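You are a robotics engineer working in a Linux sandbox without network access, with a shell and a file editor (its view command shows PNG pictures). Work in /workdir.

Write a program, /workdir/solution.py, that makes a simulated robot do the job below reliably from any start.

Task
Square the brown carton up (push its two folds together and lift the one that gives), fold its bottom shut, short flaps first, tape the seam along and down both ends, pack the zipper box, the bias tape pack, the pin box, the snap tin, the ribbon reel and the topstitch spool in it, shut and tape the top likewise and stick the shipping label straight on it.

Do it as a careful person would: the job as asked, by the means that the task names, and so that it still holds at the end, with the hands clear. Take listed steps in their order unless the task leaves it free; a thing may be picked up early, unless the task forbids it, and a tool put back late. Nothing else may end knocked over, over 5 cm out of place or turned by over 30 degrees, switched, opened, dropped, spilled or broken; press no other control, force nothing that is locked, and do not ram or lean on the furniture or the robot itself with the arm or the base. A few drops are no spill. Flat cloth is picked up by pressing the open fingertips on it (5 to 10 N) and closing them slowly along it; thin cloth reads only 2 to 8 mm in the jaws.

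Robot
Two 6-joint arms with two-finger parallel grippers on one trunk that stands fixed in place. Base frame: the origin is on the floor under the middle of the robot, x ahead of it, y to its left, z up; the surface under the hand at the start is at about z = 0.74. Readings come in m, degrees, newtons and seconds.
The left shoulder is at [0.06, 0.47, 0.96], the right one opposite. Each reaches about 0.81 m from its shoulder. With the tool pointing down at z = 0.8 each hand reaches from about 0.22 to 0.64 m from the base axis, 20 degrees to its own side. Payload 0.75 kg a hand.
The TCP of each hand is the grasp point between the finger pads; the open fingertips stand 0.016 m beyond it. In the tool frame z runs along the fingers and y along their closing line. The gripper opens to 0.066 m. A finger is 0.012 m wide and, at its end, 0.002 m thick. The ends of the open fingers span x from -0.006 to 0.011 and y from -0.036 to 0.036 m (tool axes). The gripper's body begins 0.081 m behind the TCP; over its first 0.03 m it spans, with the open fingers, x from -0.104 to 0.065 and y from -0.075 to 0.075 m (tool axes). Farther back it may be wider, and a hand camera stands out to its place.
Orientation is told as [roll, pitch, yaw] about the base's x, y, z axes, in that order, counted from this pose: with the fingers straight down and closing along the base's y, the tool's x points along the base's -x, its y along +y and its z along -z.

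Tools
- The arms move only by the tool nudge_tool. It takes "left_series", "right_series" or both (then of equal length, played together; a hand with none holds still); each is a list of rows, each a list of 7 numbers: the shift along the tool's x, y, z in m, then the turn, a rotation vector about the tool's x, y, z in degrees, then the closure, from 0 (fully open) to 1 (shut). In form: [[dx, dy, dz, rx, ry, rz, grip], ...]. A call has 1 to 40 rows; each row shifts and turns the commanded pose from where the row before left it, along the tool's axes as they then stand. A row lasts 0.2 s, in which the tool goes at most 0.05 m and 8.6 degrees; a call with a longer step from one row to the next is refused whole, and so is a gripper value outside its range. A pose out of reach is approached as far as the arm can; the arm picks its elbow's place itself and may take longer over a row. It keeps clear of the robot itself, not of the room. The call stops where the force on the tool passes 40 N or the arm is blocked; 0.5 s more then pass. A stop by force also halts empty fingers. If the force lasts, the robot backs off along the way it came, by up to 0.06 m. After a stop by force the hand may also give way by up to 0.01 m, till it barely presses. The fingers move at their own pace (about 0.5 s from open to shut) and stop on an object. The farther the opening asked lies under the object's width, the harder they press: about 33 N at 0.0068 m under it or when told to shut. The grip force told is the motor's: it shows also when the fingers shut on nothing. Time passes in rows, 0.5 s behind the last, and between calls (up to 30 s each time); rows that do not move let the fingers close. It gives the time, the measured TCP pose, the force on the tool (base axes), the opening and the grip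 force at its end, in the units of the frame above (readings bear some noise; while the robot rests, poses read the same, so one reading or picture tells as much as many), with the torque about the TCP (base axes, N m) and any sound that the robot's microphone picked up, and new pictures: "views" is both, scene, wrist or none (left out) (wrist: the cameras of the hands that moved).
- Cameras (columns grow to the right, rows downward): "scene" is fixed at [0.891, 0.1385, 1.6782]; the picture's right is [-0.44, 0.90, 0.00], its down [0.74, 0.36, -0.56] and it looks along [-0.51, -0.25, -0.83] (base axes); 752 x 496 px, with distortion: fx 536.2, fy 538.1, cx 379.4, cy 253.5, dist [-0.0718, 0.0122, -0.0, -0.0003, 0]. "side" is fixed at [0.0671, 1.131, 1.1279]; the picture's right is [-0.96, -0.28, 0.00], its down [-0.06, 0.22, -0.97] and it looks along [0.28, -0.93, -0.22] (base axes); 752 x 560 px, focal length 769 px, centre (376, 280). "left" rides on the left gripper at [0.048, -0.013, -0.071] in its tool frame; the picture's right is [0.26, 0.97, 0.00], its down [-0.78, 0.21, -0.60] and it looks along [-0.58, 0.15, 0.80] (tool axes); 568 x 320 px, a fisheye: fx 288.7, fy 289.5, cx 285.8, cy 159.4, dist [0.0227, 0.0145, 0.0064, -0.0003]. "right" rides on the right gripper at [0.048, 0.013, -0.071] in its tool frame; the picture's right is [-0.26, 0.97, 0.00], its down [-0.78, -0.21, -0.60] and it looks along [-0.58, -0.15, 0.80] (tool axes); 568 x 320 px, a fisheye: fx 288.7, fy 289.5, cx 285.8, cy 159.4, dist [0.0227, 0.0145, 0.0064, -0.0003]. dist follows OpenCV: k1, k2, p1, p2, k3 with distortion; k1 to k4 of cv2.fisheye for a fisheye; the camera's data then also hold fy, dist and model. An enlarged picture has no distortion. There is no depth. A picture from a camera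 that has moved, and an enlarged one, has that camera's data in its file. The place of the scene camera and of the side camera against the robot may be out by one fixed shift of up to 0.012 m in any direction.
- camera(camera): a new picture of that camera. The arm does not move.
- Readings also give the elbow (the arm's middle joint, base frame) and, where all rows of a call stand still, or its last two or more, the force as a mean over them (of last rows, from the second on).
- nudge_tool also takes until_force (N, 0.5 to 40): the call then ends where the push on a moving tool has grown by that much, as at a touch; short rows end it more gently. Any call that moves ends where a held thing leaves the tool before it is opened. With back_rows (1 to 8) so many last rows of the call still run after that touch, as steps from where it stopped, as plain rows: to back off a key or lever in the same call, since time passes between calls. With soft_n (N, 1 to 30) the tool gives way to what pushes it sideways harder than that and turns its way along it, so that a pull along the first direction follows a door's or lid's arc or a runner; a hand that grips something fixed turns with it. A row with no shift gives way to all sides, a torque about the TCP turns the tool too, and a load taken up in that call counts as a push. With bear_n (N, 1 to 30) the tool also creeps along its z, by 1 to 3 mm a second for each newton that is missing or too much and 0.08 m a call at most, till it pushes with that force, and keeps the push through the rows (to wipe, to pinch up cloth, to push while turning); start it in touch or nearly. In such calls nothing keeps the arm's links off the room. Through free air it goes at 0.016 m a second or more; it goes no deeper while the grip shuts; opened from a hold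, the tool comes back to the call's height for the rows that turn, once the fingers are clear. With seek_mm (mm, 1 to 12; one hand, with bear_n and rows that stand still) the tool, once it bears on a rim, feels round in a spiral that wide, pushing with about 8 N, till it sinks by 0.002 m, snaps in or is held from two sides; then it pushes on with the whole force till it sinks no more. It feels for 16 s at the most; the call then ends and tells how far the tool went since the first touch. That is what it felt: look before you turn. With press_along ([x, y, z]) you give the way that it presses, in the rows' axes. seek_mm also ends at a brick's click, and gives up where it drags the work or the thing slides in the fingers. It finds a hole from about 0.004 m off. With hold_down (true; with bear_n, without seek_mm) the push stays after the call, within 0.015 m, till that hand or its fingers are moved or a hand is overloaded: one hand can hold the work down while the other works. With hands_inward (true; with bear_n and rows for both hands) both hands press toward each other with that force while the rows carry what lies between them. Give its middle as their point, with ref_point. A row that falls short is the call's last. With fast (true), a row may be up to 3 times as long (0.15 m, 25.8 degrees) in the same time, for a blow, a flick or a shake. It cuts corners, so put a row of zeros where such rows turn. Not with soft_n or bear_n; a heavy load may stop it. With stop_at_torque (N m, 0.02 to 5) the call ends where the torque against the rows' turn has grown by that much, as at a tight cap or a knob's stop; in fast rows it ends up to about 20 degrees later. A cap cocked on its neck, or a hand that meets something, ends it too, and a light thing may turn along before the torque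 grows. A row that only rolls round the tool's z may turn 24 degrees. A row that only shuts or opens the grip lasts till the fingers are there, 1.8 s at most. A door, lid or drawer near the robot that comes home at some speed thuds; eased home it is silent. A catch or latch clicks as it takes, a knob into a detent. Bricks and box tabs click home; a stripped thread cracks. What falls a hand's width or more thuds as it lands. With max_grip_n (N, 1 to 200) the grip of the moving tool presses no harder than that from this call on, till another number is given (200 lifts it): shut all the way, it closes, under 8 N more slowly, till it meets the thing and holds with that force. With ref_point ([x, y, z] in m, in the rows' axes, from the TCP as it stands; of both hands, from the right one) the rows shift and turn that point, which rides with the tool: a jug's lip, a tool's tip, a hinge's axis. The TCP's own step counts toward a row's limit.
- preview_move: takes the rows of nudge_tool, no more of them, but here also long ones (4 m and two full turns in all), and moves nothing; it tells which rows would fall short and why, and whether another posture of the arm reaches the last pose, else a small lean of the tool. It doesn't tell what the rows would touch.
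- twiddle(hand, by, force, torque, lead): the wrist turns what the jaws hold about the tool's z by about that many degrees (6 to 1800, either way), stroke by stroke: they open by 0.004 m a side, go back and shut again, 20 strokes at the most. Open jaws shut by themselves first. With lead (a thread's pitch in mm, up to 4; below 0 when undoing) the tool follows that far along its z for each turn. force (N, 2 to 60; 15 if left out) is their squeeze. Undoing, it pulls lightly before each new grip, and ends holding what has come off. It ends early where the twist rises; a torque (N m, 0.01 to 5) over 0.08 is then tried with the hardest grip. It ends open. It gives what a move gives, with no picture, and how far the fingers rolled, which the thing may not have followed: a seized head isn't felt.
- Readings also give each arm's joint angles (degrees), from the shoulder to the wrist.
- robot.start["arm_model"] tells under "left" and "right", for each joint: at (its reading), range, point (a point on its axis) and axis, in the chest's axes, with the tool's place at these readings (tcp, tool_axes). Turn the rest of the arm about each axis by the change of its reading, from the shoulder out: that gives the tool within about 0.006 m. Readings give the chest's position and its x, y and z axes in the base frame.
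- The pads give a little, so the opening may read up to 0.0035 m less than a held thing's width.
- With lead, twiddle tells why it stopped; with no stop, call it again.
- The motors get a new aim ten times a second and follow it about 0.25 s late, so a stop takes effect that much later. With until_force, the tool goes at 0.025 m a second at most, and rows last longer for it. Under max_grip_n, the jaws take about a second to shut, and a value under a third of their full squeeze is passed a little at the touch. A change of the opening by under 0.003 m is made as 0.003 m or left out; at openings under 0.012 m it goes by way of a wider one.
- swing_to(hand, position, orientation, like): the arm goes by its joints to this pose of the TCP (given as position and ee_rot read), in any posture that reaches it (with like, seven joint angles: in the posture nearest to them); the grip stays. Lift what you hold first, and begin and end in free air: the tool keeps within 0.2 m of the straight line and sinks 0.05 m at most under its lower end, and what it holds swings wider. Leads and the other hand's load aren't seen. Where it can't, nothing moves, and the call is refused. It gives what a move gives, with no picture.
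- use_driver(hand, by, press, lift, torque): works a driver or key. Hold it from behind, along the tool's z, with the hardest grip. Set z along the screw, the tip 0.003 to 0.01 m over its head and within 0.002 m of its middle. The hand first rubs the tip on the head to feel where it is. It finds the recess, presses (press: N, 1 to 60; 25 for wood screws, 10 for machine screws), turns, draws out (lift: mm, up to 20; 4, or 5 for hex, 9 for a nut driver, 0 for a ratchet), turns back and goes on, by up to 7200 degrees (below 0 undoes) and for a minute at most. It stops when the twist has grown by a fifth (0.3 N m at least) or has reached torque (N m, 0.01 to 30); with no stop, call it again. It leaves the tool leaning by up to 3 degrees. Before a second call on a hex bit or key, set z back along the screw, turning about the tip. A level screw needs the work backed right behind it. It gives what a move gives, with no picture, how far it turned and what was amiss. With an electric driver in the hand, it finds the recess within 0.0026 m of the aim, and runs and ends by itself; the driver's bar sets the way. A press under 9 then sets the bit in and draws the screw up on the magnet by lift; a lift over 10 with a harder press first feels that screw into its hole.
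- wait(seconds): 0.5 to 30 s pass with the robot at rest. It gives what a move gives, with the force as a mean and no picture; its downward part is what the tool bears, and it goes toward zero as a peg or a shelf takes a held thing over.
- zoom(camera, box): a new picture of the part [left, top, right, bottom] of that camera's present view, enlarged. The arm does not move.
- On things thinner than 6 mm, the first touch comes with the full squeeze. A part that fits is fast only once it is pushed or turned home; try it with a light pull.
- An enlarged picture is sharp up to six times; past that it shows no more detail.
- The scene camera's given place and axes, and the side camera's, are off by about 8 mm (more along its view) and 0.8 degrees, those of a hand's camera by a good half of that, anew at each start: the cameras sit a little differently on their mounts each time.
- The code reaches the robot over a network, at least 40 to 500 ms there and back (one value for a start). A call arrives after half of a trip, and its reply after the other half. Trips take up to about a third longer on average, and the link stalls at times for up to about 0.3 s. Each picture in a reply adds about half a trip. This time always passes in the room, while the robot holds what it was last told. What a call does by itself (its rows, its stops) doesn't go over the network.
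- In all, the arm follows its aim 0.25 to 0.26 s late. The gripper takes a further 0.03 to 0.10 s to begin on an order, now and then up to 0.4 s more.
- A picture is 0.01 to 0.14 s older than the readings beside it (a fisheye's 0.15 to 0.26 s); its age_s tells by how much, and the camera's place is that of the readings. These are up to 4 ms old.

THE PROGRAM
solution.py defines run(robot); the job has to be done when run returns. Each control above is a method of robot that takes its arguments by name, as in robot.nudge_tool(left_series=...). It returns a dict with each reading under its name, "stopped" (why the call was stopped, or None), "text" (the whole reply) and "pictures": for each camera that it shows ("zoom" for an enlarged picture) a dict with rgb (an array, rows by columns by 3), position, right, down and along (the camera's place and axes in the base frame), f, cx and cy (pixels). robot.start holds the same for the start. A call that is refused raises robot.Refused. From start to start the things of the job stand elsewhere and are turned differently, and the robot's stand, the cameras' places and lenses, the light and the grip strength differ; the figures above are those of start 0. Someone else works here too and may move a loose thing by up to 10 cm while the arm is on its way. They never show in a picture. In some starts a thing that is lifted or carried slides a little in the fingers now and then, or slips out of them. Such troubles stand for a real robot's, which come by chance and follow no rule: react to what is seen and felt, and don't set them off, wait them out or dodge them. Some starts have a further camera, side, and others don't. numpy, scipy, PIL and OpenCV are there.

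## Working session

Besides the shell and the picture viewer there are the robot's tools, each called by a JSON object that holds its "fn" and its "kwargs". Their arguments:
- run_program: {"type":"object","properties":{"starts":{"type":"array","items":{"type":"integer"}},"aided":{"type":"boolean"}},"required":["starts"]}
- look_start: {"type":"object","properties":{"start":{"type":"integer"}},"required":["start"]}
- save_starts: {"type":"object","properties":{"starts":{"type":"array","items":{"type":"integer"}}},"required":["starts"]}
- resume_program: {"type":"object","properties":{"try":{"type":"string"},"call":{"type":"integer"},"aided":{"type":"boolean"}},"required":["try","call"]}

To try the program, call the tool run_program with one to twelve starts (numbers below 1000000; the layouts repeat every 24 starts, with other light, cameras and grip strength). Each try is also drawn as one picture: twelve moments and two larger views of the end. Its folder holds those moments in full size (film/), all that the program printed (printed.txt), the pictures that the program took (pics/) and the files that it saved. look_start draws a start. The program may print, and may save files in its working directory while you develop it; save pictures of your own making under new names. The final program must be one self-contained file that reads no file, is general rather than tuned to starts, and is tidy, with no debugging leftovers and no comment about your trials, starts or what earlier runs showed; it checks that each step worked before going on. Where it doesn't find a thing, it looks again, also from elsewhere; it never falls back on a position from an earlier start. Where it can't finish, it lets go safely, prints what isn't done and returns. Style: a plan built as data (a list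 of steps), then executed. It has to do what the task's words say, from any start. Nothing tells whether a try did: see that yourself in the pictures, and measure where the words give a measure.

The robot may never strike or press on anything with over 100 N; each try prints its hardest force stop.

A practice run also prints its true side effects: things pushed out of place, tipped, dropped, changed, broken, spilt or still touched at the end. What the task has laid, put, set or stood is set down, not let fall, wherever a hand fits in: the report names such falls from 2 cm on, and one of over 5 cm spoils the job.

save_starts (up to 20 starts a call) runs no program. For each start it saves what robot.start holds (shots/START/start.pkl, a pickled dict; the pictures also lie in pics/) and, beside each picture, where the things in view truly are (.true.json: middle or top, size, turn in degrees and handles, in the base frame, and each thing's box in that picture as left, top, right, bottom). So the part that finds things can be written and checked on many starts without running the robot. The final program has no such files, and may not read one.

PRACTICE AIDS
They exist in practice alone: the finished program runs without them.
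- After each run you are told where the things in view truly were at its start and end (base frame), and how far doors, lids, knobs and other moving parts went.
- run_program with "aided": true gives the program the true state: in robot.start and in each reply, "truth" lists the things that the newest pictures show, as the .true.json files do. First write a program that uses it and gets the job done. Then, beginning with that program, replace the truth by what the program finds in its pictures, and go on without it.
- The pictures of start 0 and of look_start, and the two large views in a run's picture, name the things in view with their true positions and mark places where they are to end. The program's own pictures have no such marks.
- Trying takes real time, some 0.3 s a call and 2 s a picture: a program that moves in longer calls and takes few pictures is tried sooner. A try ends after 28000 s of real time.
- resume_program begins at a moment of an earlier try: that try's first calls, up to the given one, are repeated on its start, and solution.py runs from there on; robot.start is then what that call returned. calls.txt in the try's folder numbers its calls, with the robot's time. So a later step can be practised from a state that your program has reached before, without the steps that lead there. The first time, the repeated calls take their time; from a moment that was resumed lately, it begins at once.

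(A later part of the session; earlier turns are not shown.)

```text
truly, at the start (base frame, m): brown carton middle [0.36, -0.215, 0.742], turned -87.0 degrees; zipper box middle [0.346, 0.177, 0.754], turned 9.0 degrees; brown carton inside top [0.315, -0.217, 0.828], turned -87.0 degrees; bias tape pack middle [0.425, -0.002, 0.751], turned 94.0 degrees; pin box middle [0.3, -0.043, 0.752], turned 5.0 degrees; snap tin middle [0.66, -0.155, 0.755], turned -163.0 degrees; ribbon reel middle [0.312, 0.075, 0.754], turned 93.0 degrees; topstitch spool middle [0.507, 0.176, 0.768], turned 10.0 degrees; shipping label middle [0.594, 0.139, 0.815], turned -86.0 degrees; brown carton back top flap middle [0.463, -0.38, 0.752], turned to 0.0 degrees (shut 90.0, open 0.0); brown carton back wall middle [0.369, -0.385, 0.752], turned to 178.0 degrees (shut 90.0, open 0.0); brown carton back bottom flap middle [0.275, -0.39, 0.752], turned to 0.0 degrees (shut 90.0, open 0.0); brown carton front top flap middle [0.454, -0.21, 0.742], turned to 0.0 degrees (shut 90.0, open 0.0); brown carton left top flap middle [0.448, -0.175, 0.749], turned to 0.0 degrees (shut 90.0, open 0.0); brown carton left wall middle [0.358, -0.18, 0.749], turned to 2.0 degrees (shut 90.0, open 0.0); brown carton front bottom flap middle [0.266, -0.22, 0.742], turned to 0.0 degrees (shut 90.0, open 0.0)
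truly, at the end (base frame, m): brown carton middle [0.517, -0.081, 0.792], turned -48.0 degrees; zipper box middle [0.427, -0.152, 0.785], turned 54.0 degrees; brown carton inside top [0.453, -0.139, 0.748], turned -48.0 degrees; bias tape pack middle [0.416, -0.147, 0.757], turned -136.0 degrees; pin box middle [0.444, -0.189, 0.758], turned 44.0 degrees; snap tin middle [0.49, -0.145, 0.761], turned -54.0 degrees; ribbon reel middle [0.474, -0.093, 0.76], turned -138.0 degrees; topstitch spool middle [0.491, -0.096, 0.801], turned 66.0 degrees; shipping label middle [0.48, -0.117, 0.845], turned -138.0 degrees; brown carton left top flap middle [0.403, -0.081, 0.839], turned to 90.2 degrees (shut 90.0, open 0.0); brown carton back top flap middle [0.424, -0.173, 0.843], turned to 90.2 degrees (shut 90.0, open 0.0); brown carton front top flap middle [0.485, -0.11, 0.843], turned to 90.3 degrees (shut 90.0, open 0.0); brown carton left wall middle [0.373, -0.05, 0.792], turned to 87.8 degrees (shut 90.0, open 0.0); brown carton right top flap middle [0.506, -0.201, 0.839], turned to 90.1 degrees (shut 90.0, open 0.0); brown carton back wall middle [0.392, -0.201, 0.792], turned to 92.2 degrees (shut 90.0, open 0.0); brown carton left bottom flap middle [0.403, -0.081, 0.745], turned to 89.7 degrees (shut 90.0, open 0.0)
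truly, parts that move: brown carton back top flap turns from 90 (shut) to 0 (open) degrees: 0 at the start, -93.1 to 90.3 on the way, 90.2 at the end; brown carton back wall turns from 90 (shut) to 0 (open) degrees: 178 at the start, 45 to 178 on the way, 92.2 at the end; brown carton back bottom flap turns from 90 (shut) to 0 (open) degrees: 0 at the start, -1.5 to 90.3 on the way, 90 at the end; brown carton front top flap turns from 90 (shut) to 0 (open) degrees: 0 at the start, -92.7 to 90.3 on the way, 90.3 at the end; brown carton left top flap turns from 90 (shut) to 0 (open) degrees: 0 at the start, 0 to 157.3 on the way, 90.2 at the end; brown carton left wall turns from 90 (shut) to 0 (open) degrees: 2 at the start, 2 to 135 on the way, 87.8 at the end; brown carton front bottom flap turns from 90 (shut) to 0 (open) degrees: 0 at the start, -1.1 to 90.3 on the way, 90 at the end; brown carton left bottom flap turns from 90 (shut) to 0 (open) degrees: 0 at the start, -18.9 to 154.6 on the way, 89.7 at the end
== end call 891
== end call 891

start 12: the program ran to its end; ended at 1732 s after 893 calls; force stops 0; side effects: none; picture: runs/075_start12/film.png
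truly, at the start (base frame, m): brown carton middle [0.383, -0.139, 0.742], turned -77.0 degrees; zipper box middle [0.394, 0.25, 0.754], turned -26.0 degrees; brown carton inside top [0.34, -0.149, 0.828], turned -77.0 degrees; bias tape pack middle [0.46, 0.074, 0.751], turned 6.0 degrees; pin box middle [0.345, 0.06, 0.752], turned -116.0 degrees; snap tin middle [0.623, -0.06, 0.755], turned -9.0 degrees; ribbon reel middle [0.496, 0.216, 0.754], turned -170.0 degrees; topstitch spool middle [0.294, 0.149, 0.768], turned -61.0 degrees; shipping label middle [0.632, 0.177, 0.815], turned -102.0 degrees; brown carton left bottom flap middle [0.288, -0.125, 0.749], turned to 0.0 degrees (shut 90.0, open 0.0); brown carton left wall middle [0.375, -0.105, 0.749], turned to 2.0 degrees (shut 90.0, open 0.0); brown carton front bottom flap middle [0.292, -0.16, 0.742], turned to 0.0 degrees (shut 90.0, open 0.0); brown carton left top flap middle [0.463, -0.085, 0.749], turned to 0.0 degrees (shut 90.0, open 0.0); brown carton front top flap middle [0.475, -0.118, 0.742], turned to 0.0 degrees (shut 90.0, open 0.0); brown carton back bottom flap middle [0.33, -0.326, 0.752], turned to 0.0 degrees (shut 90.0, open 0.0); brown carton back wall middle [0.422, -0.305, 0.752], turned to 178.0 degrees (shut 90.0, open 0.0)
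truly, at the end (base frame, m): brown carton middle [0.517, -0.087, 0.792], turned -50.0 degrees; zipper box middle [0.425, -0.154, 0.785], turned 58.0 degrees; brown carton inside top [0.45, -0.143, 0.748], turned -50.0 degrees; bias tape pack middle [0.411, -0.146, 0.757], turned 43.0 degrees; pin box middle [0.435, -0.192, 0.758], turned 43.0 degrees; snap tin middle [0.486, -0.149, 0.761], turned 107.0 degrees; ribbon reel middle [0.477, -0.096, 0.76], turned -106.0 degrees; topstitch spool middle [0.492, -0.1, 0.801], turned 6.0 degrees; shipping label middle [0.476, -0.125, 0.845], turned -140.0 degrees; brown carton left top flap middle [0.403, -0.084, 0.835], turned to 95.9 degrees (shut 90.0, open 0.0); brown carton back top flap middle [0.421, -0.176, 0.843], turned to 90.4 degrees (shut 90.0, open 0.0); brown carton left wall middle [0.374, -0.052, 0.792], turned to 87.7 degrees (shut 90.0, open 0.0); brown carton front top flap middle [0.484, -0.115, 0.843], turned to 90.4 degrees (shut 90.0, open 0.0); brown carton back wall middle [0.388, -0.203, 0.792], turned to 92.3 degrees (shut 90.0, open 0.0); brown carton right top flap middle [0.502, -0.207, 0.834], turned to 96.8 degrees (shut 90.0, open 0.0); brown carton left bottom flap middle [0.403, -0.084, 0.745], turned to 89.7 degrees (shut 90.0, open 0.0)
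truly, parts that move: brown carton left bottom flap turns from 90 (shut) to 0 (open) degrees: 0 at the start, -18.7 to 158 on the way, 89.7 at the end; brown carton left wall turns from 90 (shut) to 0 (open) degrees: 2 at the start, 2 to 91.5 on the way, 87.7 at the end; brown carton front bottom flap turns from 90 (shut) to 0 (open) degrees: 0 at the start, -1.5 to 90.3 on the way, 90 at the end; brown carton left top flap turns from 90 (shut) to 0 (open) degrees: 0 at the start, -0.2 to 166 on the way, 95.9 at the end; brown carton front top flap turns from 90 (shut) to 0 (open) degrees: 0 at the start, -93.4 to 90.4 on the way, 90.4 at the end; brown carton back bottom flap turns from 90 (shut) to 0 (open) degrees: 0 at the start, -1.5 to 90.3 on the way, 90 at the end; brown carton back wall turns from 90 (shut) to 0 (open) degrees: 178 at the start, 45 to 178 on the way, 92.3 at the end; brown carton right bottom flap turns from 90 (shut) to 0 (open) degrees: -0 at the start, -2.1 to 158.7 on the way, 89.7 at the end
== end call 893
== end call 893

start 14: the program ran to its end; ended at 494 s after 246 calls; force stops 1, the hardest at 40 N; side effects: none; picture: runs/075_start14/film.png
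truly, at the start (base frame, m): brown carton middle [0.496, -0.016, 0.742], turned -97.0 degrees; zipper box middle [0.341, 0.301, 0.754], turned -108.0 degrees; brown carton inside top [0.452, -0.01, 0.828], turned -97.0 degrees; bias tape pack middle [0.544, 0.174, 0.751], turned -122.0 degrees; pin box middle [0.319, 0.152, 0.752], turned 88.0 degrees; snap tin middle [0.461, 0.311, 0.755], turned 131.0 degrees; ribbon reel middle [0.681, 0.133, 0.754], turned -126.0 degrees; topstitch spool middle [0.577, 0.293, 0.768], turned -29.0 degrees; shipping label middle [0.688, 0.279, 0.815], turned -114.0 degrees; brown carton front bottom flap middle [0.403, -0.004, 0.742], turned to 0.0 degrees (shut 90.0, open 0.0); brown carton left bottom flap middle [0.412, 0.03, 0.749], turned to 0.0 degrees (shut 90.0, open 0.0); brown carton back bottom flap middle [0.382, -0.173, 0.752], turned to 0.0 degrees (shut 90.0, open 0.0); brown carton left wall middle [0.501, 0.019, 0.749], turned to 2.0 degrees (shut 90.0, open 0.0); brown carton right bottom flap middle [0.382, -0.208, 0.745], turned to -0.0 degrees (shut 90.0, open 0.0); brown carton back wall middle [0.475, -0.184, 0.752], turned to 178.0 degrees (shut 90.0, open 0.0); brown carton right wall middle [0.471, -0.219, 0.745], turned to 2.0 degrees (shut 90.0, open 0.0)
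truly, at the end (base frame, m): brown carton middle [0.355, -0.204, 0.876], turned -47.0 degrees; zipper box middle [0.341, 0.301, 0.754], turned -108.0 degrees; brown carton inside top [0.419, -0.145, 0.921], turned -47.0 degrees; bias tape pack middle [0.36, 0.617, 0.751], turned 180.0 degrees; pin box middle [0.358, 0.477, 0.752], turned 179.0 degrees; snap tin middle [0.461, 0.311, 0.755], turned 131.0 degrees; ribbon reel middle [0.39, 0.233, 0.754], turned -152.0 degrees; topstitch spool middle [0.577, 0.293, 0.768], turned -29.0 degrees; shipping label middle [0.688, 0.279, 0.815], turned -114.0 degrees; brown carton left bottom flap middle [0.367, -0.09, 0.922], turned to 91.1 degrees (shut 90.0, open 0.0); brown carton back bottom flap middle [0.462, -0.115, 0.953], turned to 53.4 degrees (shut 90.0, open 0.0); brown carton front bottom flap middle [0.38, -0.18, 0.953], turned to 53.5 degrees (shut 90.0, open 0.0); brown carton left wall middle [0.339, -0.057, 0.876], turned to 87.7 degrees (shut 90.0, open 0.0); brown carton back wall middle [0.487, -0.091, 0.876], turned to 92.3 degrees (shut 90.0, open 0.0); brown carton right bottom flap middle [0.475, -0.204, 0.921], turned to 92.5 degrees (shut 90.0, open 0.0); brown carton left top flap middle [0.339, -0.057, 0.786], turned to -0.0 degrees (shut 90.0, open 0.0)
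truly, parts that move: brown carton front bottom flap turns from 90 (shut) to 0 (open) degrees: 0 at the start, -1.7 to 90.4 on the way, 53.5 at the end; brown carton left bottom flap turns from 90 (shut) to 0 (open) degrees: 0 at the start, -18.6 to 159.6 on the way, 91.1 at the end; brown carton back bottom flap turns from 90 (shut) to 0 (open) degrees: 0 at the start, -1.5 to 90.3 on the way, 53.4 at the end; brown carton left wall turns from 90 (shut) to 0 (open) degrees: 2 at the start, 2 to 92.9 on the way, 87.7 at the end; brown carton right bottom flap turns from 90 (shut) to 0 (open) degrees: -0 at the start, -2.6 to 161.6 on the way, 92.5 at the end; brown carton back wall turns from 90 (shut) to 0 (open) degrees: 178 at the start, 45 to 178 on the way, 92.3 at the end; brown carton right wall turns from 90 (shut) to 0 (open) degrees: 2 at the start, 2 to 135 on the way, 87.8 at the end; brown carton right top flap turns from 90 (shut) to 0 (open) degrees: -0 at the start, -0 to 0.1 on the way, 0.1 at the end
== tape [] call 241 t=484
GAVE UP the right arm does not reach [ 0.465 -0.551  0.884]

start 16: the program ran to its end; ended at 382 s after 204 calls; force stops 3, the hardest at 40 N; side effects: none; picture: runs/075_start16/film.png
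truly, at the start (base frame, m): brown carton middle [0.427, -0.105, 0.742], turned -90.0 degrees; zipper box middle [0.305, 0.235, 0.754], turned 124.0 degrees; brown carton inside top [0.382, -0.105, 0.828], turned -90.0 degrees; bias tape pack middle [0.389, 0.175, 0.751], turned -91.0 degrees; pin box middle [0.49, 0.212, 0.752], turned -66.0 degrees; snap tin middle [0.406, 0.286, 0.755], turned 78.0 degrees; ribbon reel middle [0.502, 0.046, 0.754], turned 25.0 degrees; topstitch spool middle [0.629, 0.062, 0.768], turned 169.0 degrees; shipping label middle [0.622, 0.16, 0.815], turned -90.0 degrees; brown carton left bottom flap middle [0.337, -0.07, 0.749], turned to 0.0 degrees (shut 90.0, open 0.0); brown carton front bottom flap middle [0.333, -0.105, 0.742], turned to 0.0 degrees (shut 90.0, open 0.0); brown carton left wall middle [0.427, -0.07, 0.749], turned to 2.0 degrees (shut 90.0, open 0.0); brown carton back bottom flap middle [0.333, -0.275, 0.752], turned to 0.0 degrees (shut 90.0, open 0.0); brown carton back wall middle [0.427, -0.275, 0.752], turned to 178.0 degrees (shut 90.0, open 0.0); brown carton left top flap middle [0.517, -0.07, 0.749], turned to 0.0 degrees (shut 90.0, open 0.0); brown carton front top flap middle [0.521, -0.105, 0.742], turned to 0.0 degrees (shut 90.0, open 0.0)
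truly, at the end (base frame, m): brown carton middle [0.513, -0.189, 0.742], turned -115.0 degrees; zipper box middle [0.305, 0.235, 0.754], turned 124.0 degrees; brown carton inside top [0.473, -0.17, 0.828], turned -115.0 degrees; bias tape pack middle [0.354, 0.437, 0.751], turned 0.0 degrees; pin box middle [0.49, 0.212, 0.752], turned -66.0 degrees; snap tin middle [0.406, 0.286, 0.755], turned 78.0 degrees; ribbon reel middle [0.354, 0.578, 0.754], turned 70.0 degrees; topstitch spool middle [0.352, 0.718, 0.768], turned -93.0 degrees; shipping label middle [0.622, 0.161, 0.815], turned -90.0 degrees; brown carton back wall middle [0.441, -0.343, 0.752], turned to 178.0 degrees (shut 90.0, open 0.0); brown carton back bottom flap middle [0.356, -0.303, 0.752], turned to 0.0 degrees (shut 90.0, open 0.0); brown carton back top flap middle [0.526, -0.383, 0.752], turned to -0.2 degrees (shut 90.0, open 0.0); brown carton left bottom flap middle [0.446, -0.119, 0.749], turned to -0.9 degrees (shut 90.0, open 0.0); brown carton front bottom flap middle [0.428, -0.149, 0.742], turned to 0.0 degrees (shut 90.0, open 0.0); brown carton left wall middle [0.528, -0.157, 0.749], turned to 2.0 degrees (shut 90.0, open 0.0); brown carton front top flap middle [0.598, -0.229, 0.742], turned to 0.2 degrees (shut 90.0, open 0.0)
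truly, parts that move: brown carton left bottom flap turns from 90 (shut) to 0 (open) degrees: 0 at the start, -4.6 to 0.4 on the way, -0.9 at the end; brown carton front bottom flap turns from 90 (shut) to 0 (open) degrees: 0 at the start, -0.9 to 0 on the way, 0 at the end; brown carton left wall turns from 90 (shut) to 0 (open) degrees: 2 at the start, 2 to 3 on the way, 2 at the end; brown carton back bottom flap turns from 90 (shut) to 0 (open) degrees: 0 at the start, 0 to 0 on the way, 0 at the end; brown carton back wall turns from 90 (shut) to 0 (open) degrees: 178 at the start, 177 to 178 on the way, 178 at the end; brown carton left top flap turns from 90 (shut) to 0 (open) degrees: 0 at the start, -0.1 to 0 on the way, 0 at the end; brown carton front top flap turns from 90 (shut) to 0 (open) degrees: 0 at the start, 0 to 0.4 on the way, 0.2 at the end; brown carton back top flap turns from 90 (shut) to 0 (open) degrees: 0 at the start, -0.2 to 0 on the way, -0.2 at the end
== square_up [] call 55 t=103
GAVE UP stopped in row 2 (left hand): the force on the tool passed its limit at 40 N (the readings are from after the stop); the commanded pose is now the measured one

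start 20: the program ran to its end; ended at 565 s after 318 calls; force stops 0; side effects: none; picture: runs/075_start20/film.png
truly, at the start (base frame, m): brown carton middle [0.432, -0.118, 0.742], turned -82.0 degrees; zipper box middle [0.307, 0.26, 0.754], turned 80.0 degrees; brown carton inside top [0.388, -0.125, 0.828], turned -82.0 degrees; bias tape pack middle [0.627, 0.292, 0.751], turned -32.0 degrees; pin box middle [0.388, 0.079, 0.752], turned -75.0 degrees; snap tin middle [0.298, 0.08, 0.755], turned 29.0 degrees; ribbon reel middle [0.414, 0.239, 0.754], turned -37.0 degrees; topstitch spool middle [0.51, 0.091, 0.768], turned -63.0 degrees; shipping label middle [0.622, 0.145, 0.815], turned -81.0 degrees; brown carton left bottom flap middle [0.338, -0.097, 0.749], turned to 0.0 degrees (shut 90.0, open 0.0); brown carton front bottom flap middle [0.34, -0.132, 0.742], turned to 0.0 degrees (shut 90.0, open 0.0); brown carton left wall middle [0.427, -0.084, 0.749], turned to 2.0 degrees (shut 90.0, open 0.0); brown carton back bottom flap middle [0.364, -0.3, 0.752], turned to 0.0 degrees (shut 90.0, open 0.0); brown carton left top flap middle [0.516, -0.071, 0.749], turned to 0.0 degrees (shut 90.0, open 0.0); brown carton front top flap middle [0.525, -0.105, 0.742], turned to 0.0 degrees (shut 90.0, open 0.0); brown carton back wall middle [0.457, -0.286, 0.752], turned to 178.0 degrees (shut 90.0, open 0.0)
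truly, at the end (base frame, m): brown carton middle [0.369, -0.213, 0.876], turned -45.0 degrees; zipper box middle [0.307, 0.26, 0.754], turned 80.0 degrees; brown carton inside top [0.431, -0.152, 0.921], turned -45.0 degrees; bias tape pack middle [0.627, 0.292, 0.751], turned -32.0 degrees; pin box middle [0.351, 0.578, 0.752], turned 0.0 degrees; snap tin middle [0.355, 0.439, 0.755], turned 87.0 degrees; ribbon reel middle [0.414, 0.239, 0.754], turned -37.0 degrees; topstitch spool middle [0.354, 0.719, 0.768], turned -23.0 degrees; shipping label middle [0.622, 0.145, 0.815], turned -81.0 degrees; red tape gun middle [0.642, -0.482, 0.769], turned 108.0 degrees; brown carton right wall middle [0.519, -0.241, 0.876], turned to 87.7 degrees (shut 90.0, open 0.0); brown carton front bottom flap middle [0.394, -0.189, 0.953], turned to 53.4 degrees (shut 90.0, open 0.0); brown carton right bottom flap middle [0.49, -0.209, 0.921], turned to 92.3 degrees (shut 90.0, open 0.0); label feeder middle [0.648, 0.149, 0.777], turned -81.0 degrees; brown carton right top flap middle [0.519, -0.241, 0.787], turned to 0.3 degrees (shut 90.0, open 0.0); brown carton front top flap middle [0.37, -0.213, 0.783], turned to 1.3 degrees (shut 90.0, open 0.0)
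truly, parts that move: brown carton left bottom flap turns from 90 (shut) to 0 (open) degrees: 0 at the start, -18.4 to 158.1 on the way, 90.8 at the end; brown carton front bottom flap turns from 90 (shut) to 0 (open) degrees: 0 at the start, -1.5 to 90.4 on the way, 53.4 at the end; brown carton left wall turns from 90 (shut) to 0 (open) degrees: 2 at the start, 2 to 91.8 on the way, 87.7 at the end; brown carton back bottom flap turns from 90 (shut) to 0 (open) degrees: 0 at the start, -1.4 to 90.3 on the way, 53.4 at the end; brown carton left top flap turns from 90 (shut) to 0 (open) degrees: 0 at the start, 0 to 0 on the way, 0 at the end; brown carton front top flap turns from 90 (shut) to 0 (open) degrees: 0 at the start, 0 to 1.3 on the way, 1.3 at the end; brown carton back wall turns from 90 (shut) to 0 (open) degrees: 178 at the start, 45 to 178 on the way, 92.3 at the end; brown carton right bottom flap turns from 90 (shut) to 0 (open) degrees: -0 at the start, -0.9 to 161.4 on the way, 92.3 at the end
== tape [] call 209 t=394
GAVE UP the tape gun is not in its place

start 21: the program ran to its end; ended at 1315 s after 658 calls; force stops 3, the hardest at 45 N; side effects: none; picture: runs/075_start21/film.png
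truly, at the start (base frame, m): brown carton middle [0.477, -0.055, 0.742], turned -90.0 degrees; zipper box middle [0.325, 0.337, 0.754], turned 86.0 degrees; brown carton inside top [0.432, -0.055, 0.828], turned -90.0 degrees; bias tape pack middle [0.455, 0.203, 0.751], turned 66.0 degrees; pin box middle [0.362, 0.16, 0.752], turned -86.0 degrees; snap tin middle [0.448, 0.365, 0.755], turned -150.0 degrees; ribbon reel middle [0.657, 0.104, 0.754], turned -109.0 degrees; topstitch spool middle [0.587, 0.327, 0.768], turned 152.0 degrees; shipping label middle [0.672, 0.21, 0.815], turned -90.0 degrees; brown carton left bottom flap middle [0.387, -0.02, 0.749], turned to 0.0 degrees (shut 90.0, open 0.0); brown carton front bottom flap middle [0.383, -0.055, 0.742], turned to 0.0 degrees (shut 90.0, open 0.0); brown carton left wall middle [0.477, -0.02, 0.749], turned to 2.0 degrees (shut 90.0, open 0.0); brown carton back bottom flap middle [0.383, -0.225, 0.752], turned to 0.0 degrees (shut 90.0, open 0.0); brown carton right bottom flap middle [0.387, -0.26, 0.745], turned to -0.0 degrees (shut 90.0, open 0.0); brown carton back wall middle [0.477, -0.225, 0.752], turned to 178.0 degrees (shut 90.0, open 0.0); brown carton left top flap middle [0.567, -0.02, 0.749], turned to 0.0 degrees (shut 90.0, open 0.0)
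truly, at the end (base frame, m): brown carton middle [0.403, -0.237, 0.876], turned -40.0 degrees; zipper box middle [0.325, 0.337, 0.754], turned 86.0 degrees; brown carton inside top [0.459, -0.17, 0.921], turned -40.0 degrees; bias tape pack middle [0.455, 0.203, 0.751], turned 66.0 degrees; pin box middle [0.357, 0.478, 0.752], turned 0.0 degrees; snap tin middle [0.448, 0.365, 0.755], turned -150.0 degrees; ribbon reel middle [0.357, 0.239, 0.754], turned -122.0 degrees; topstitch spool middle [0.587, 0.327, 0.768], turned 152.0 degrees; shipping label middle [0.665, 0.222, 0.815], turned -98.0 degrees; brown carton right wall middle [0.555, -0.251, 0.876], turned to 87.7 degrees (shut 90.0, open 0.0); brown carton right bottom flap middle [0.523, -0.222, 0.921], turned to 92.7 degrees (shut 90.0, open 0.0); brown carton left bottom flap middle [0.4, -0.123, 0.921], turned to 92.3 degrees (shut 90.0, open 0.0); brown carton left wall middle [0.368, -0.094, 0.876], turned to 87.7 degrees (shut 90.0, open 0.0); brown carton back bottom flap middle [0.492, -0.141, 0.927], turned to 90.2 degrees (shut 90.0, open 0.0); brown carton back wall middle [0.52, -0.108, 0.876], turned to 92.3 degrees (shut 90.0, open 0.0); brown carton right top flap middle [0.554, -0.25, 0.787], turned to 1.3 degrees (shut 90.0, open 0.0)
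truly, parts that move: brown carton left bottom flap turns from 90 (shut) to 0 (open) degrees: 0 at the start, -19.3 to 160.3 on the way, 92.3 at the end; brown carton front bottom flap turns from 90 (shut) to 0 (open) degrees: 0 at the start, -1.4 to 90.4 on the way, 90.2 at the end; brown carton left wall turns from 90 (shut) to 0 (open) degrees: 2 at the start, 2 to 91.9 on the way, 87.7 at the end; brown carton back bottom flap turns from 90 (shut) to 0 (open) degrees: 0 at the start, -1.5 to 90.4 on the way, 90.2 at the end; brown carton right bottom flap turns from 90 (shut) to 0 (open) degrees: -0 at the start, -2.5 to 161.5 on the way, 92.7 at the end; brown carton back wall turns from 90 (shut) to 0 (open) degrees: 178 at the start, 45 to 178 on the way, 92.3 at the end; brown carton left top flap turns from 90 (shut) to 0 (open) degrees: 0 at the start, -0.3 to 2.2 on the way, 1.4 at the end; brown carton right wall turns from 90 (shut) to 0 (open) degrees: 2 at the start, 2 to 135 on the way, 87.7 at the end
== lay_on_side [] call 612 t=1220
GAVE UP the jaws missed a flap
```

```bash
cd /workdir; cat dev/L; grep -h "SETBACK\|GAVE" runs/075_start*/log.txt | cut -c1-200 | head -60
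```

```text
#!/bin/bash
# dev/L RUN [from] [to]
cat /workdir/runs/$1*/log.txt | sed -n "/== ${2:-}/,/== ${3:-zzz}/p" | sed 's/gun([^)]*)//; s/(the readings are.*//' | cut -c1-${W:-140}
   SETBACK 431 the tape does not stick [833]
GAVE UP the tape does not stick
   SETBACK 110 stopped in row 2 (left hand): the force on the tool passed its limit at 40 N (the readings are from after the stop); the commanded pose is now the measured one [463, 423]
   SETBACK 243 the right arm does not reach [ 0.465 -0.551  0.884] [827, 719]
GAVE UP the right arm does not reach [ 0.465 -0.551  0.884]
   SETBACK 112 stopped in row 5 (right hand): the force on the tool passed its limit at 40 N (the readings are from after the stop); the commanded pose is now the measured one [466, 443]
   SETBACK 155 stopped in row 2 (left hand): the force on the tool passed its limit at 40 N (the readings are from after the stop); the commanded pose is now the measured one [463, 423]
   SETBACK 198 stopped in row 2 (left hand): the force on the tool passed its limit at 40 N (the readings are from after the stop); the commanded pose is now the measured one [463, 423]
GAVE UP stopped in row 2 (left hand): the force on the tool passed its limit at 40 N (the readings are from after the stop); the commanded pose is now the measured one
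   SETBACK 111 stopped in row 2 (left hand): the force on the tool passed its limit at 40 N (the readings are from after the stop); the commanded pose is now the measured one [463, 423]
   SETBACK 155 stopped in row 2 (left hand): the force on the tool passed its limit at 40 N (the readings are from after the stop); the commanded pose is now the measured one [463, 423]
   SETBACK 543 the jaws missed a flap [632, 474]
   SETBACK 558 the jaws missed a flap [632, 474]
   SETBACK 573 the jaws missed a flap [632, 474]
GAVE UP the jaws missed a flap
   SETBACK 315 the tape gun is not in its place [829, 748, 151]
GAVE UP the tape gun is not in its place
   SETBACK 25 stopped in row 4 (left hand): the force on the tool passed its limit at 45 N (the readings are from after the stop); the commanded pose is now the measured one [296, 280, 264, 248]
   SETBACK 129 stopped in row 1 (right hand): the force on the tool passed its limit at 40 N (the readings are from after the stop); the commanded pose is now the measured one [466, 442, 386]
   SETBACK 197 stopped in row 1 (right hand): the force on the tool passed its limit at 44 N (the readings are from after the stop); the commanded pose is now the measured one [466, 442, 386]
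   SETBACK 621 the jaws missed a flap [632, 474]
   SETBACK 637 the jaws missed a flap [632, 474]
   SETBACK 652 the jaws missed a flap [632, 474]
GAVE UP the jaws missed a flap
   SETBACK 53 stopped in row 6 (left hand): the force on the tool passed its limit at 40 N (the readings are from after the stop); the commanded pose is now the measured one [457, 399]
   SETBACK 84 stopped in row 2 (left hand): the force on the tool passed its limit at 40 N (the readings are from after the stop); the commanded pose is now the measured one [463, 423]
   SETBACK 526 the carton is not seen clearly [648]
   SETBACK 531 the carton is not seen clearly [648]
   SETBACK 536 the carton is not seen clearly [648]
GAVE UP the carton is not seen clearly
   SETBACK 341 the jaws missed a flap [632, 474]
   SETBACK 356 the jaws missed a flap [632, 474]
   SETBACK 371 the jaws missed a flap [632, 474]
GAVE UP the jaws missed a flap
   SETBACK 701 stopped in row 5 (left hand): the force on the tool passed its limit at 46 N (the readings are from after the stop); the commanded pose is now the measured one [300, 280, 257, 239, 223]
   SETBACK 710 stopped in row 3 (left hand): the force on the tool passed its limit at 40 N (the readings are from after the stop); the commanded pose is now the measured one [300, 280, 257, 239, 223]
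   SETBACK 719 stopped in row 5 (left hand): the force on the tool passed its limit at 44 N (the readings are from after the stop); the commanded pose is now the measured one [300, 280, 257, 239, 223]
GAVE UP stopped in row 5 (left hand): the force on the tool passed its limit at 44 N (the readings are from after the stop); the commanded pose is now the measured one
```

View /workdir/runs/075_start0/film.png

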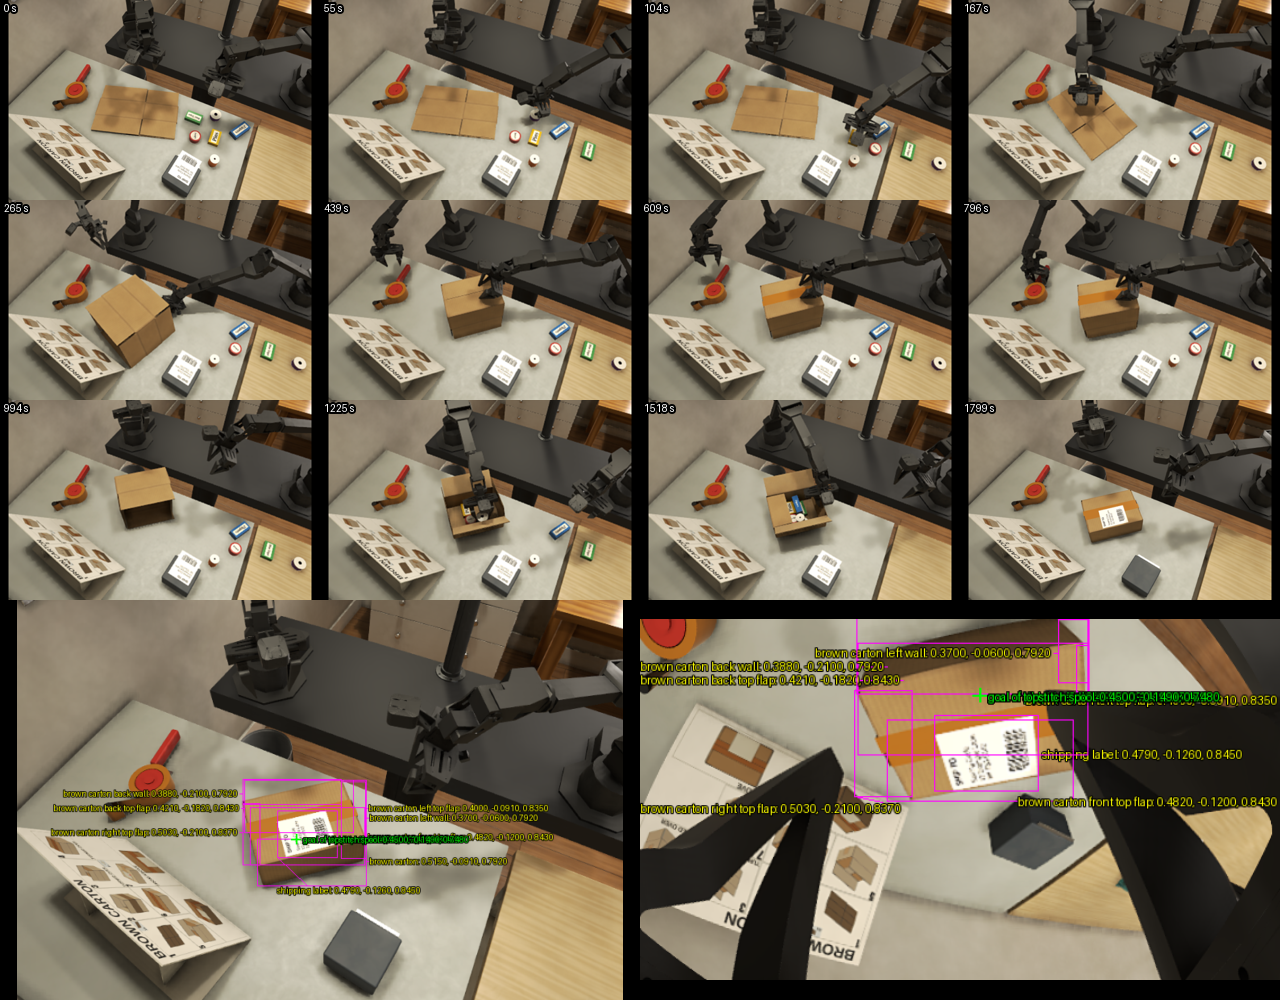

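```bash
cd /workdir; for k in 0 1 2 3 5 6 9 12 14 16 20 21; do echo "#### $k"; sed -n '/== square_up/,/== stand_up/p' runs/075_start$k/log.txt | grep -v "^== stand" | sed 's/gun([^)]*)//; s/(the readings are.*//; s/stopped in row//; s/the force on the tool passed its limit//' | awk '/flat/{printf "F(%s) ", $3" "$4" sh"$6; next} {print}' | sed 's/ r e=.*//' | cut -c1-230; done
```

```text
#### 0
== square_up [] call 69 t=124
F(405,-163 -70 sh2) F(478,-149 -90 sh2) F(481,-151 -108 sh2) F(501,-186 -113 sh2) F(494,-190 -114 sh2) F(497,-186 -114 sh2) F(494,-185 -114 sh3)    [124] floor -0.0016 height 0.0040 landed 0.0027: l e=2,-2,9 F=-10,18,13 w=0.0
   [136] lifted 14 left -0.0002: l e=10,-10,21 F=-2,7,13 w=0.0
   [138] lifted 40 left -0.0001: l e=10,-10,21 F=0,2,9 w=0.0
   [140] lifted 142 left -0.0000: l e=18,-6,21 F=2,5,9 w=0.0
F(528,-181 -110 sh74) 
#### 1
== square_up [] call 55 t=101
F(442,-140 -107 sh2) F(461,-138 -110 sh2) F(489,-173 -109 sh2) F(492,-170 -109 sh2)    [90] floor 0.0014 height 0.0040 landed 0.0028: l e=1,0,9 F=-11,19,15 w=0.0
   [102] lifted 14 left -0.0000: l e=8,-8,21 F=-3,5,14 w=0.0
   [104] lifted 40 left -0.0000: l e=8,-8,21 F=-1,1,10 w=0.0
   [106] lifted 142 left -0.0002: l e=16,-4,21 F=4,5,10 w=0.0
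F(524,-160 -105 sh71) 
#### 2
== square_up [] call 69 t=121
F(456,-214 -71 sh2) F(466,-216 -92 sh2) F(471,-214 -108 sh2) F(491,-209 -110 sh2) F(492,-209 -110 sh2)    [110] floor -0.0017 height 0.0040 landed 0.0032: l e=0,-1,9 F=-13,24,16 w=0.0
   STOP 111  2 (left hand):  at 40 N 
   SETBACK 111  2 (left hand):  at 40 N 
F(514,-217 -114 sh2) F(498,-203 -112 sh2) F(501,-199 -112 sh3) F(497,-197 -112 sh3)    [154] floor -0.0012 height 0.0040 landed 0.0030: l e=2,-3,9 F=-14,27,19 w=0.0
   STOP 155  2 (left hand):  at 40 N 
   SETBACK 155  2 (left hand):  at 40 N 
F(520,-215 -117 sh3) F(509,-204 -112 sh3) F(499,-197 -110 sh3) F(500,-197 -111 sh3) F(499,-195 -110 sh3)    [202] floor -0.0015 height 0.0040 landed 0.0035: l e=0,-2,9 F=-11,21,15 w=0.0
   [213] lifted 14 left 0.0001: l e=8,-10,22 F=-2,7,13 w=0.0
   [215] lifted 40 left 0.0002: l e=8,-10,22 F=-3,4,11 w=0.0
   [217] lifted 142 left 0.0001: l e=16,-5,22 F=2,5,10 w=0.0
F(530,-189 -107 sh72) 
#### 3
== square_up [] call 41 t=70
F(480,-59 -91 sh2) F(495,-63 -112 sh2)    STOP 53  6 (left hand):  at 40 N 
   SETBACK 53  6 (left hand):  at 40 N 
F(496,-61 -112 sh2) F(498,-58 -112 sh2)    [83] floor 0.0006 height 0.0040 landed 0.0029: l e=3,0,9 F=-14,19,20 w=0.0
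   STOP 84  2 (left hand):  at 40 N 
   SETBACK 84  2 (left hand):  at 40 N 
F(525,-73 -117 sh2) F(551,-77 -117 sh3) F(539,-68 -112 sh3) F(507,-172 -121 sh3) F(551,-187 -123 sh3) F(519,-165 -114 sh3) F(488,-167 -112 sh3) F(489,-166 -112 sh3)    [150] floor 0.0008 height 0.0040 landed 0.0034: l e=2,0,9 F=-1
   [162] lifted 14 left -0.0001: l e=8,-6,22 F=-2,7,15 w=0.0
   [164] lifted 40 left -0.0001: l e=8,-6,22 F=-2,5,14 w=0.0
   [166] lifted 142 left -0.0000: l e=15,-2,22 F=2,5,11 w=0.0
F(517,-160 -110 sh71) 
#### 5
== square_up [] call 88 t=175
F(422,-105 -90 sh2) F(545,-113 -78 sh2) F(565,-118 -102 sh2) F(569,-118 -110 sh2) F(492,-175 -108 sh3) F(493,-173 -109 sh3)    [136] floor 0.0013 height 0.0040 landed -0.0006: l e=-5,-3,5 F=-12,14,12 w=0.0
F(505,-173 -112 sh3) F(487,-173 -109 sh3) F(491,-175 -109 sh3)    [169] floor 0.0010 height 0.0060 landed 0.0028: l e=1,-2,9 F=-11,18,14 w=0.0
   [181] lifted 14 left 0.0002: l e=9,-8,21 F=-3,6,13 w=0.0
   [183] lifted 40 left 0.0002: l e=9,-8,21 F=0,3,11 w=0.0
   [185] lifted 142 left 0.0001: l e=17,-4,21 F=2,5,12 w=0.0
F(517,-167 -106 sh76) 
#### 6
== square_up [] call 104 t=190
F(528,-276 -104 sh2) F(533,-282 -111 sh2) F(523,-232 -118 sh2) F(507,-221 -112 sh2) F(497,-220 -112 sh2) F(501,-216 -112 sh2) F(500,-216 -113 sh2) F(496,-219 -113 sh2)    [163] floor 0.0032 height 0.0040 landed 0.0021: l e=0,-1,8 
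   [174] lifted 14 left -0.0001: l e=8,-7,21 F=-6,9,11 w=0.0
   [176] lifted 40 left -0.0028: l e=7,-7,18 F=-4,5,8 w=0.4
F(536,-208 -119 sh3) F(515,-198 -111 sh2) F(498,-219 -112 sh2)    [210] floor 0.0028 height 0.0040 landed 0.0022: l e=-2,-1,8 F=-13,24,14 w=0.0
   [221] lifted 14 left 0.0004: l e=4,-4,21 F=-5,6,15 w=0.0
   [223] lifted 40 left -0.0024: l e=3,-3,18 F=-3,6,16 w=0.0
   [225] lifted 142 left -0.0025: l e=3,-3,18 F=-4,4,16 w=0.0
F(582,-73 -111 sh4) F(516,-227 -120 sh2) F(494,-210 -110 sh2)    [259] floor 0.0021 height 0.0040 landed 0.0026: l e=0,-2,9 F=-11,21,12 w=0.0
   [270] lifted 14 left -0.0003: l e=7,-7,21 F=-3,5,9 w=0.0
   [272] lifted 40 left -0.0002: l e=7,-7,21 F=-1,2,8 w=0.0
   [274] lifted 142 left 0.0000: l e=13,-4,21 F=0,5,8 w=0.0
F(521,-208 -110 sh73) 
#### 9
== square_up [] call 117 t=210
F(362,-216 -87 sh2) F(440,-217 -106 sh2) F(461,-216 -109 sh2) F(496,-215 -111 sh2) F(498,-210 -110 sh2)    [158] floor -0.0015 height 0.0040 landed 0.0027: l e=0,-1,9 F=-11,21,12 w=0.0
   [170] lifted 14 left -0.0002: l e=8,-6,21 F=-2,7,12 w=0.0
   [172] lifted 40 left -0.0002: l e=8,-6,21 F=0,4,11 w=0.0
   [174] lifted 142 left -0.0001: l e=16,-2,21 F=2,7,9 w=0.0
F(527,-204 -108 sh73) 
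#### 12
== square_up [] call 82 t=151
F(386,-137 -77 sh2) F(497,-122 -72 sh2) F(502,-120 -93 sh2) F(508,-125 -111 sh3) F(500,-167 -112 sh3) F(502,-164 -112 sh3) F(493,-174 -108 sh3)    [135] floor -0.0013 height 0.0040 landed 0.0031: l e=0,-1,9 F=-11,15,13 w=0.0
   [146] lifted 14 left 0.0001: l e=7,-8,21 F=-3,5,13 w=0.0
   [148] lifted 40 left 0.0002: l e=7,-8,22 F=-2,3,12 w=0.0
   [150] lifted 142 left 0.0002: l e=15,-4,22 F=1,3,10 w=0.0
F(522,-163 -106 sh73) 
#### 14
== square_up [] call 55 t=103
F(497,-16 -97 sh2) F(517,-31 -104 sh2) F(531,-47 -109 sh2) F(478,-137 -93 sh2) F(450,-125 -100 sh2) F(500,-126 -108 sh2) F(501,-124 -108 sh2)    [109] floor 0.0019 height 0.0040 landed 0.0019: l e=1,0,8 F=-14,22,18 w=0.3
   STOP 110  2 (left hand):  at 40 N 
   SETBACK 110  2 (left hand):  at 40 N 
F(525,-128 -114 sh2) F(524,-120 -112 sh2) F(488,-163 -103 sh2) F(491,-162 -110 sh2) F(493,-160 -110 sh3)    [157] floor 0.0026 height 0.0040 landed 0.0017: l e=0,0,8 F=-11,17,14 w=0.0
   [168] lifted 14 left 0.0000: l e=7,-7,20 F=-4,8,13 w=0.3
   [170] lifted 40 left 0.0000: l e=8,-7,20 F=-2,3,12 w=0.0
   [172] lifted 142 left 0.0001: l e=16,-3,20 F=2,7,10 w=0.0
F(524,-151 -107 sh73) 
#### 16
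== square_up [] call 55 t=103
F(436,-104 -90 sh2) F(514,-113 -107 sh2) F(521,-112 -111 sh2) F(510,-175 -119 sh2) F(492,-157 -111 sh2) F(492,-155 -111 sh2)    [102] floor -0.0028 height 0.0040 landed 0.0032: l e=0,-2,9 F=-13,20,16 w=0.0
   STOP 112  5 (right hand):  at 40 N 
   SETBACK 112  5 (right hand):  at 40 N 
F(522,-177 -116 sh3) F(514,-166 -112 sh2) F(497,-176 -112 sh2) F(497,-174 -112 sh2)    [154] floor -0.0026 height 0.0040 landed 0.0031: l e=3,-1,9 F=-14,23,17 w=0.0
   STOP 155  2 (left hand):  at 40 N 
   SETBACK 155  2 (left hand):  at 40 N 
F(524,-187 -118 sh3) F(509,-173 -110 sh3) F(495,-175 -110 sh3) F(496,-174 -110 sh3)    [197] floor -0.0028 height 0.0040 landed 0.0031: l e=1,0,9 F=-13,24,17 w=0.0
   STOP 198  2 (left hand):  at 40 N 
   SETBACK 198  2 (left hand):  at 40 N 
GAVE UP  2 (left hand):  at 40 N 
#### 20
== square_up [] call 54 t=92
F(431,-120 -82 sh3) F(508,-119 -101 sh3) F(508,-117 -108 sh3) F(498,-170 -109 sh3) F(500,-166 -109 sh3)    [97] floor -0.0014 height 0.0040 landed 0.0000: l e=-5,-6,6 F=-8,10,9 w=0.0
F(512,-171 -114 sh3) F(493,-173 -110 sh3)    [125] floor -0.0015 height 0.0060 landed 0.0031: l e=-1,-2,9 F=-13,21,18 w=0.0
   [136] lifted 14 left 0.0001: l e=6,-9,21 F=-3,7,15 w=0.0
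   [138] lifted 40 left 0.0001: l e=7,-9,21 F=-2,5,14 w=0.0
   [140] lifted 142 left 0.0002: l e=15,-5,21 F=2,5,12 w=0.0
F(524,-163 -106 sh72) 
#### 21
== square_up [] call 79 t=149
F(482,-55 -90 sh2) F(487,-55 -109 sh2) F(523,-189 -126 sh2) F(481,-160 -114 sh2) F(483,-158 -114 sh2)    [121] floor 0.0017 height 0.0040 landed 0.0023: l e=2,0,8 F=-11,18,16 w=0.0
   STOP 129  1 (right hand):  at 40 N 
   SETBACK 129  1 (right hand):  at 40 N 
F(509,-190 -123 sh3) F(557,-210 -125 sh3) F(519,-188 -114 sh3) F(510,-183 -112 sh3) F(499,-187 -113 sh3) F(500,-185 -113 sh3) F(497,-187 -113 sh3)    [188] floor 0.0015 height 0.0040 landed 0.0029: l e=0,-1,9 F=-11,18,11 w=0.0
   STOP 197  1 (right hand):  at 44 N 
   SETBACK 197  1 (right hand):  at 44 N 
F(526,-214 -119 sh3) F(503,-198 -112 sh3) F(504,-190 -114 sh3) F(500,-183 -111 sh3) F(500,-181 -111 sh3) F(496,-186 -112 sh3)    [250] floor 0.0006 height 0.0040 landed 0.0030: l e=1,0,9 F=-13,23,16 w=0.0
   [261] lifted 14 left 0.0000: l e=9,-8,21 F=-4,8,14 w=0.0
   [263] lifted 40 left 0.0000: l e=9,-8,21 F=0,4,11 w=0.0
   [265] lifted 142 left 0.0001: l e=18,-4,22 F=2,5,10 w=0.0
F(526,-179 -108 sh74) 
```

```bash
cd /workdir && ls runs/075_start21 | head -20; ls runs/075_start21/pics | wc -l; sed -n '120,131p' runs/075_start21/calls.txt | cut -c1-250; sed -n '/== square_up/,/== stand_up/p' runs/075_start21/log.txt | sed -n 6,12p | cut -c1-250; cat dev/dbg.py; cat dev/pk.py
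```

```text
calls.txt
film
film.png
log.txt
look0003.pkl
look0006.pkl
look0009.pkl
look0012.pkl
look0015.pkl
look0017.pkl
look0032.pkl
look0036.pkl
look0038.pkl
look0040.pkl
look0052.pkl
look0054.pkl
look0060.pkl
look0062.pkl
look0068.pkl
look0070.pkl
358
120 239.1 s nudge_tool
121 239.3 s zoom
122 240.6 s nudge_tool
123 242.3 s nudge_tool
124 246.5 s nudge_tool
125 247.6 s nudge_tool
126 249.2 s nudge_tool
127 250.1 s nudge_tool
128 251.0 s nudge_tool
129 252.3 s nudge_tool
130 253.8 s nudge_tool
131 255.6 s nudge_tool
   [106] flat 483,-158 -114 sh 2 q0.85/289 err 5,-2,0 sh 2.0 tilt 0
   [121] floor 0.0017 height 0.0040 landed 0.0023: l e=2,0,8 F=-11,18,16 w=0.0 r e=9,0,14 F=-2,-6,21 w=0.0   [121] T carton(492,-159,742 yaw -117.0 tilt 0)  bb=0 bt=0 fb=0 lb=0 rt=0 rw=2
   STOP 129 stopped in row 1 (right hand): the force on the tool passed its limit at 40 N (the readings are from after the stop); the commanded pose is now the measured one
   SETBACK 129 stopped in row 1 (right hand): the force on the tool passed its limit at 40 N (the readings are from after the stop); the commanded pose is now the measured one [466, 442, 386]
   [137] flat 509,-190 -123 sh 3 q0.89/290 err 5,-2,0 sh 2.0 tilt 0
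   [143] flat 557,-210 -125 sh 3 q0.89/290 err 4,-2,-1 sh 2.0 tilt 0
   [149] flat 519,-188 -114 sh 3 q0.85/287 err 5,-3,0 sh 2.0 tilt 0
import os,pickle,time
from core import *
import lib
from lib import project,truth
np.set_printoptions(precision=3,suppress=True,linewidth=160)
f_=lambda v:','.join('%d'%round(x) for x in v)
Arm.weight=0.; Arm.weight_at=np.zeros(3)
class Dbg:
    n=0; quiet=False
    def call(s,name,**a):
        s.n+=1; r=getattr(s.robot,name)(**a)
        if name not in('camera','zoom'):
            for ln in r['text'].split('\n'):
                if not any(ln.startswith(k) for k in ('t:','left_','right_','chest','stops so','stopped')) and 'joints allow' not in ln and ln.strip(): print('   NOTE',s.n,ln[:200])
            if r['stopped']: print('   STOP',s.n,r['stopped'][:160])
        if 'truth' in r and r['truth']: s.T={**getattr(s,'T',{}),**truth(r)}; s.Tnow=truth(r)
        return r
    def rep(s,h,tag='',want=None,pt=(0,0,0),q=False):
        a=s.arms[h]; g=want or a.goal; pt=np.array(pt)
        print(f"[{s.n}]{tag} {h[0]} p={f_((a.p+a.R@pt)*1000)} e={f_((a.p+a.R@pt-g[0]-g[1]@pt)*1000)} r={f_(rotvec(a.R@g[1].T))} F={f_(a.force)} w={a.width*1000:.0f}"+(f" q={f_(a.q)}" if q else ''))
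    def snap(s,P,size=.25,cam='scene',say=True):
        pic=s.fixed[cam]; u,v=project(pic,P)[0]; k=size*pic['f']/np.linalg.norm(np.array(P)-pic['position']); H,W=pic['rgb'].shape[:2]
        r=s.call('zoom',camera=cam,box=[float(x) for x in (max(0,u-k),max(0,v-k*.66),min(W,u+k),min(H,v+k*.66))])
        if say: s.say()
        return r
    def say(s):
        T=getattr(s,'Tnow',{}); out=[]
        for n,t in sorted(T.items()):
            if 'now' in t and 'back wall' not in n: out.append(''.join(w[0] for w in n.split()[2:4])+'=%d'%t['now'])
        o=lambda n:(f"{n.split()[-1]}({f_(np.array(T[n]['centre'])*1000)} yaw {T[n].get('yaw')} tilt {T[n].get('tilt')}) " if n in T else '')
        print(f'   [{s.n}] T',o('brown carton')+o('red tape gun'),' '.join(out))
    def save(s,name):
        pickle.dump({k:v for k,v in s.__dict__.items() if k not in('robot','reply')},open(f'/workdir/dev/st/{name}.pkl','wb')); print('SAVED',name,'at call',s.n)
class DRig(Dbg,Rig): pass
def begin(robot,name=None,cls=DRig):
    if name:
        b=cls.__new__(cls); b.__dict__.update(pickle.load(open(f'/workdir/dev/st/{name}.pkl','rb'))); b.robot=robot
        if 'left_position' in robot.start: b.note(robot.start)
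    else:
        b=cls(robot); b.fixed={k:v for k,v in robot.start['pictures'].items() if k in('scene','side')}; b.T=b.Tnow=truth(robot.start)
    return b
def at(P,R,pt,grip=None): return (np.array(P,float)-R@np.array(pt),R,grip)
from scipy.optimize import least_squares
def gun_true(b,guess):
    t=b.T['red tape gun']; c=np.array(t['centre']); h=np.array(t['handles'][0])
    def res(x):
        G=rot(x)@guess; hz=np.hypot(G[0,0],G[1,0])
        return np.r_[(G@vec(-.093,-.017,0)-(h-c))*1000,np.degrees(np.arccos(np.clip(G[2,2],-1,1)))-t['tilt'],wrap(np.degrees(np.arctan2(G[1,0],G[0,0]))-t['yaw'])*hz*(hz>.3)]
    s=least_squares(res,np.zeros(3)); return c,rot(s.x)@guess
def gun_in_tool(b,guess,say=True):
    r=b.right; c,G=gun_true(b,r.R@guess); Gt=r.R.T@G; ro=r.R.T@(c+G@vec(.141,-.05,0)-r.p)
    if say: print('      gun: roller',f_((c+G@vec(.141,-.05,0))*1000),'in tool',f_(ro*1000),'turn',f_(rotvec(Gt@np.diag([1.,-1,-1]))),'w',f_(G[:,2]*100),'phi %.0f'%np.degrees(np.arctan2(-G[2,1],-G[2,0])))
    return Gt,ro

import geom
def obst(**boxes):
    """obst(name=(centre,half[,R]) or None)"""
    for k,v in boxes.items():
        if v is None: geom.OBST.pop(k,None)
        else: geom.OBST[k]=(np.array(v[0],float),v[2] if len(v)>2 else np.eye(3),np.array(v[1],float))
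"""python3 dev/pk.py COLS WIDTH run/lookN[:cams] ..."""
import sys,pickle,cv2,glob,numpy as np
cols,w=int(sys.argv[1]),int(sys.argv[2]); ims=[]
for a in sys.argv[3:]:
    a,_,cams=a.partition(':'); r,n=a.split('/'); d=pickle.load(open(glob.glob(f'/workdir/runs/{r}*/look{int(n):04d}.pkl')[0],'rb'))
    for c,p in d['pics'].items():
        if cams and c not in cams.split(','): continue
        im=cv2.imdecode(p['rgb'],1)[:,:,::-1]; h=int(w*.6); s=min(w/im.shape[1],h/im.shape[0]); im=cv2.resize(im,None,fx=s,fy=s,interpolation=cv2.INTER_AREA)
        t=np.zeros((h,w,3),np.uint8); t[:im.shape[0],:im.shape[1]]=im[:h,:w]; cv2.putText(t,f'{n} {c}',(4,14),0,.45,(0,255,255),1); ims.append(t)
while len(ims)%cols: ims.append(ims[0]*0)
cv2.imwrite('/tmp/m.png',np.vstack([np.hstack(ims[i:i+cols]) for i in range(0,len(ims),cols)]))
```

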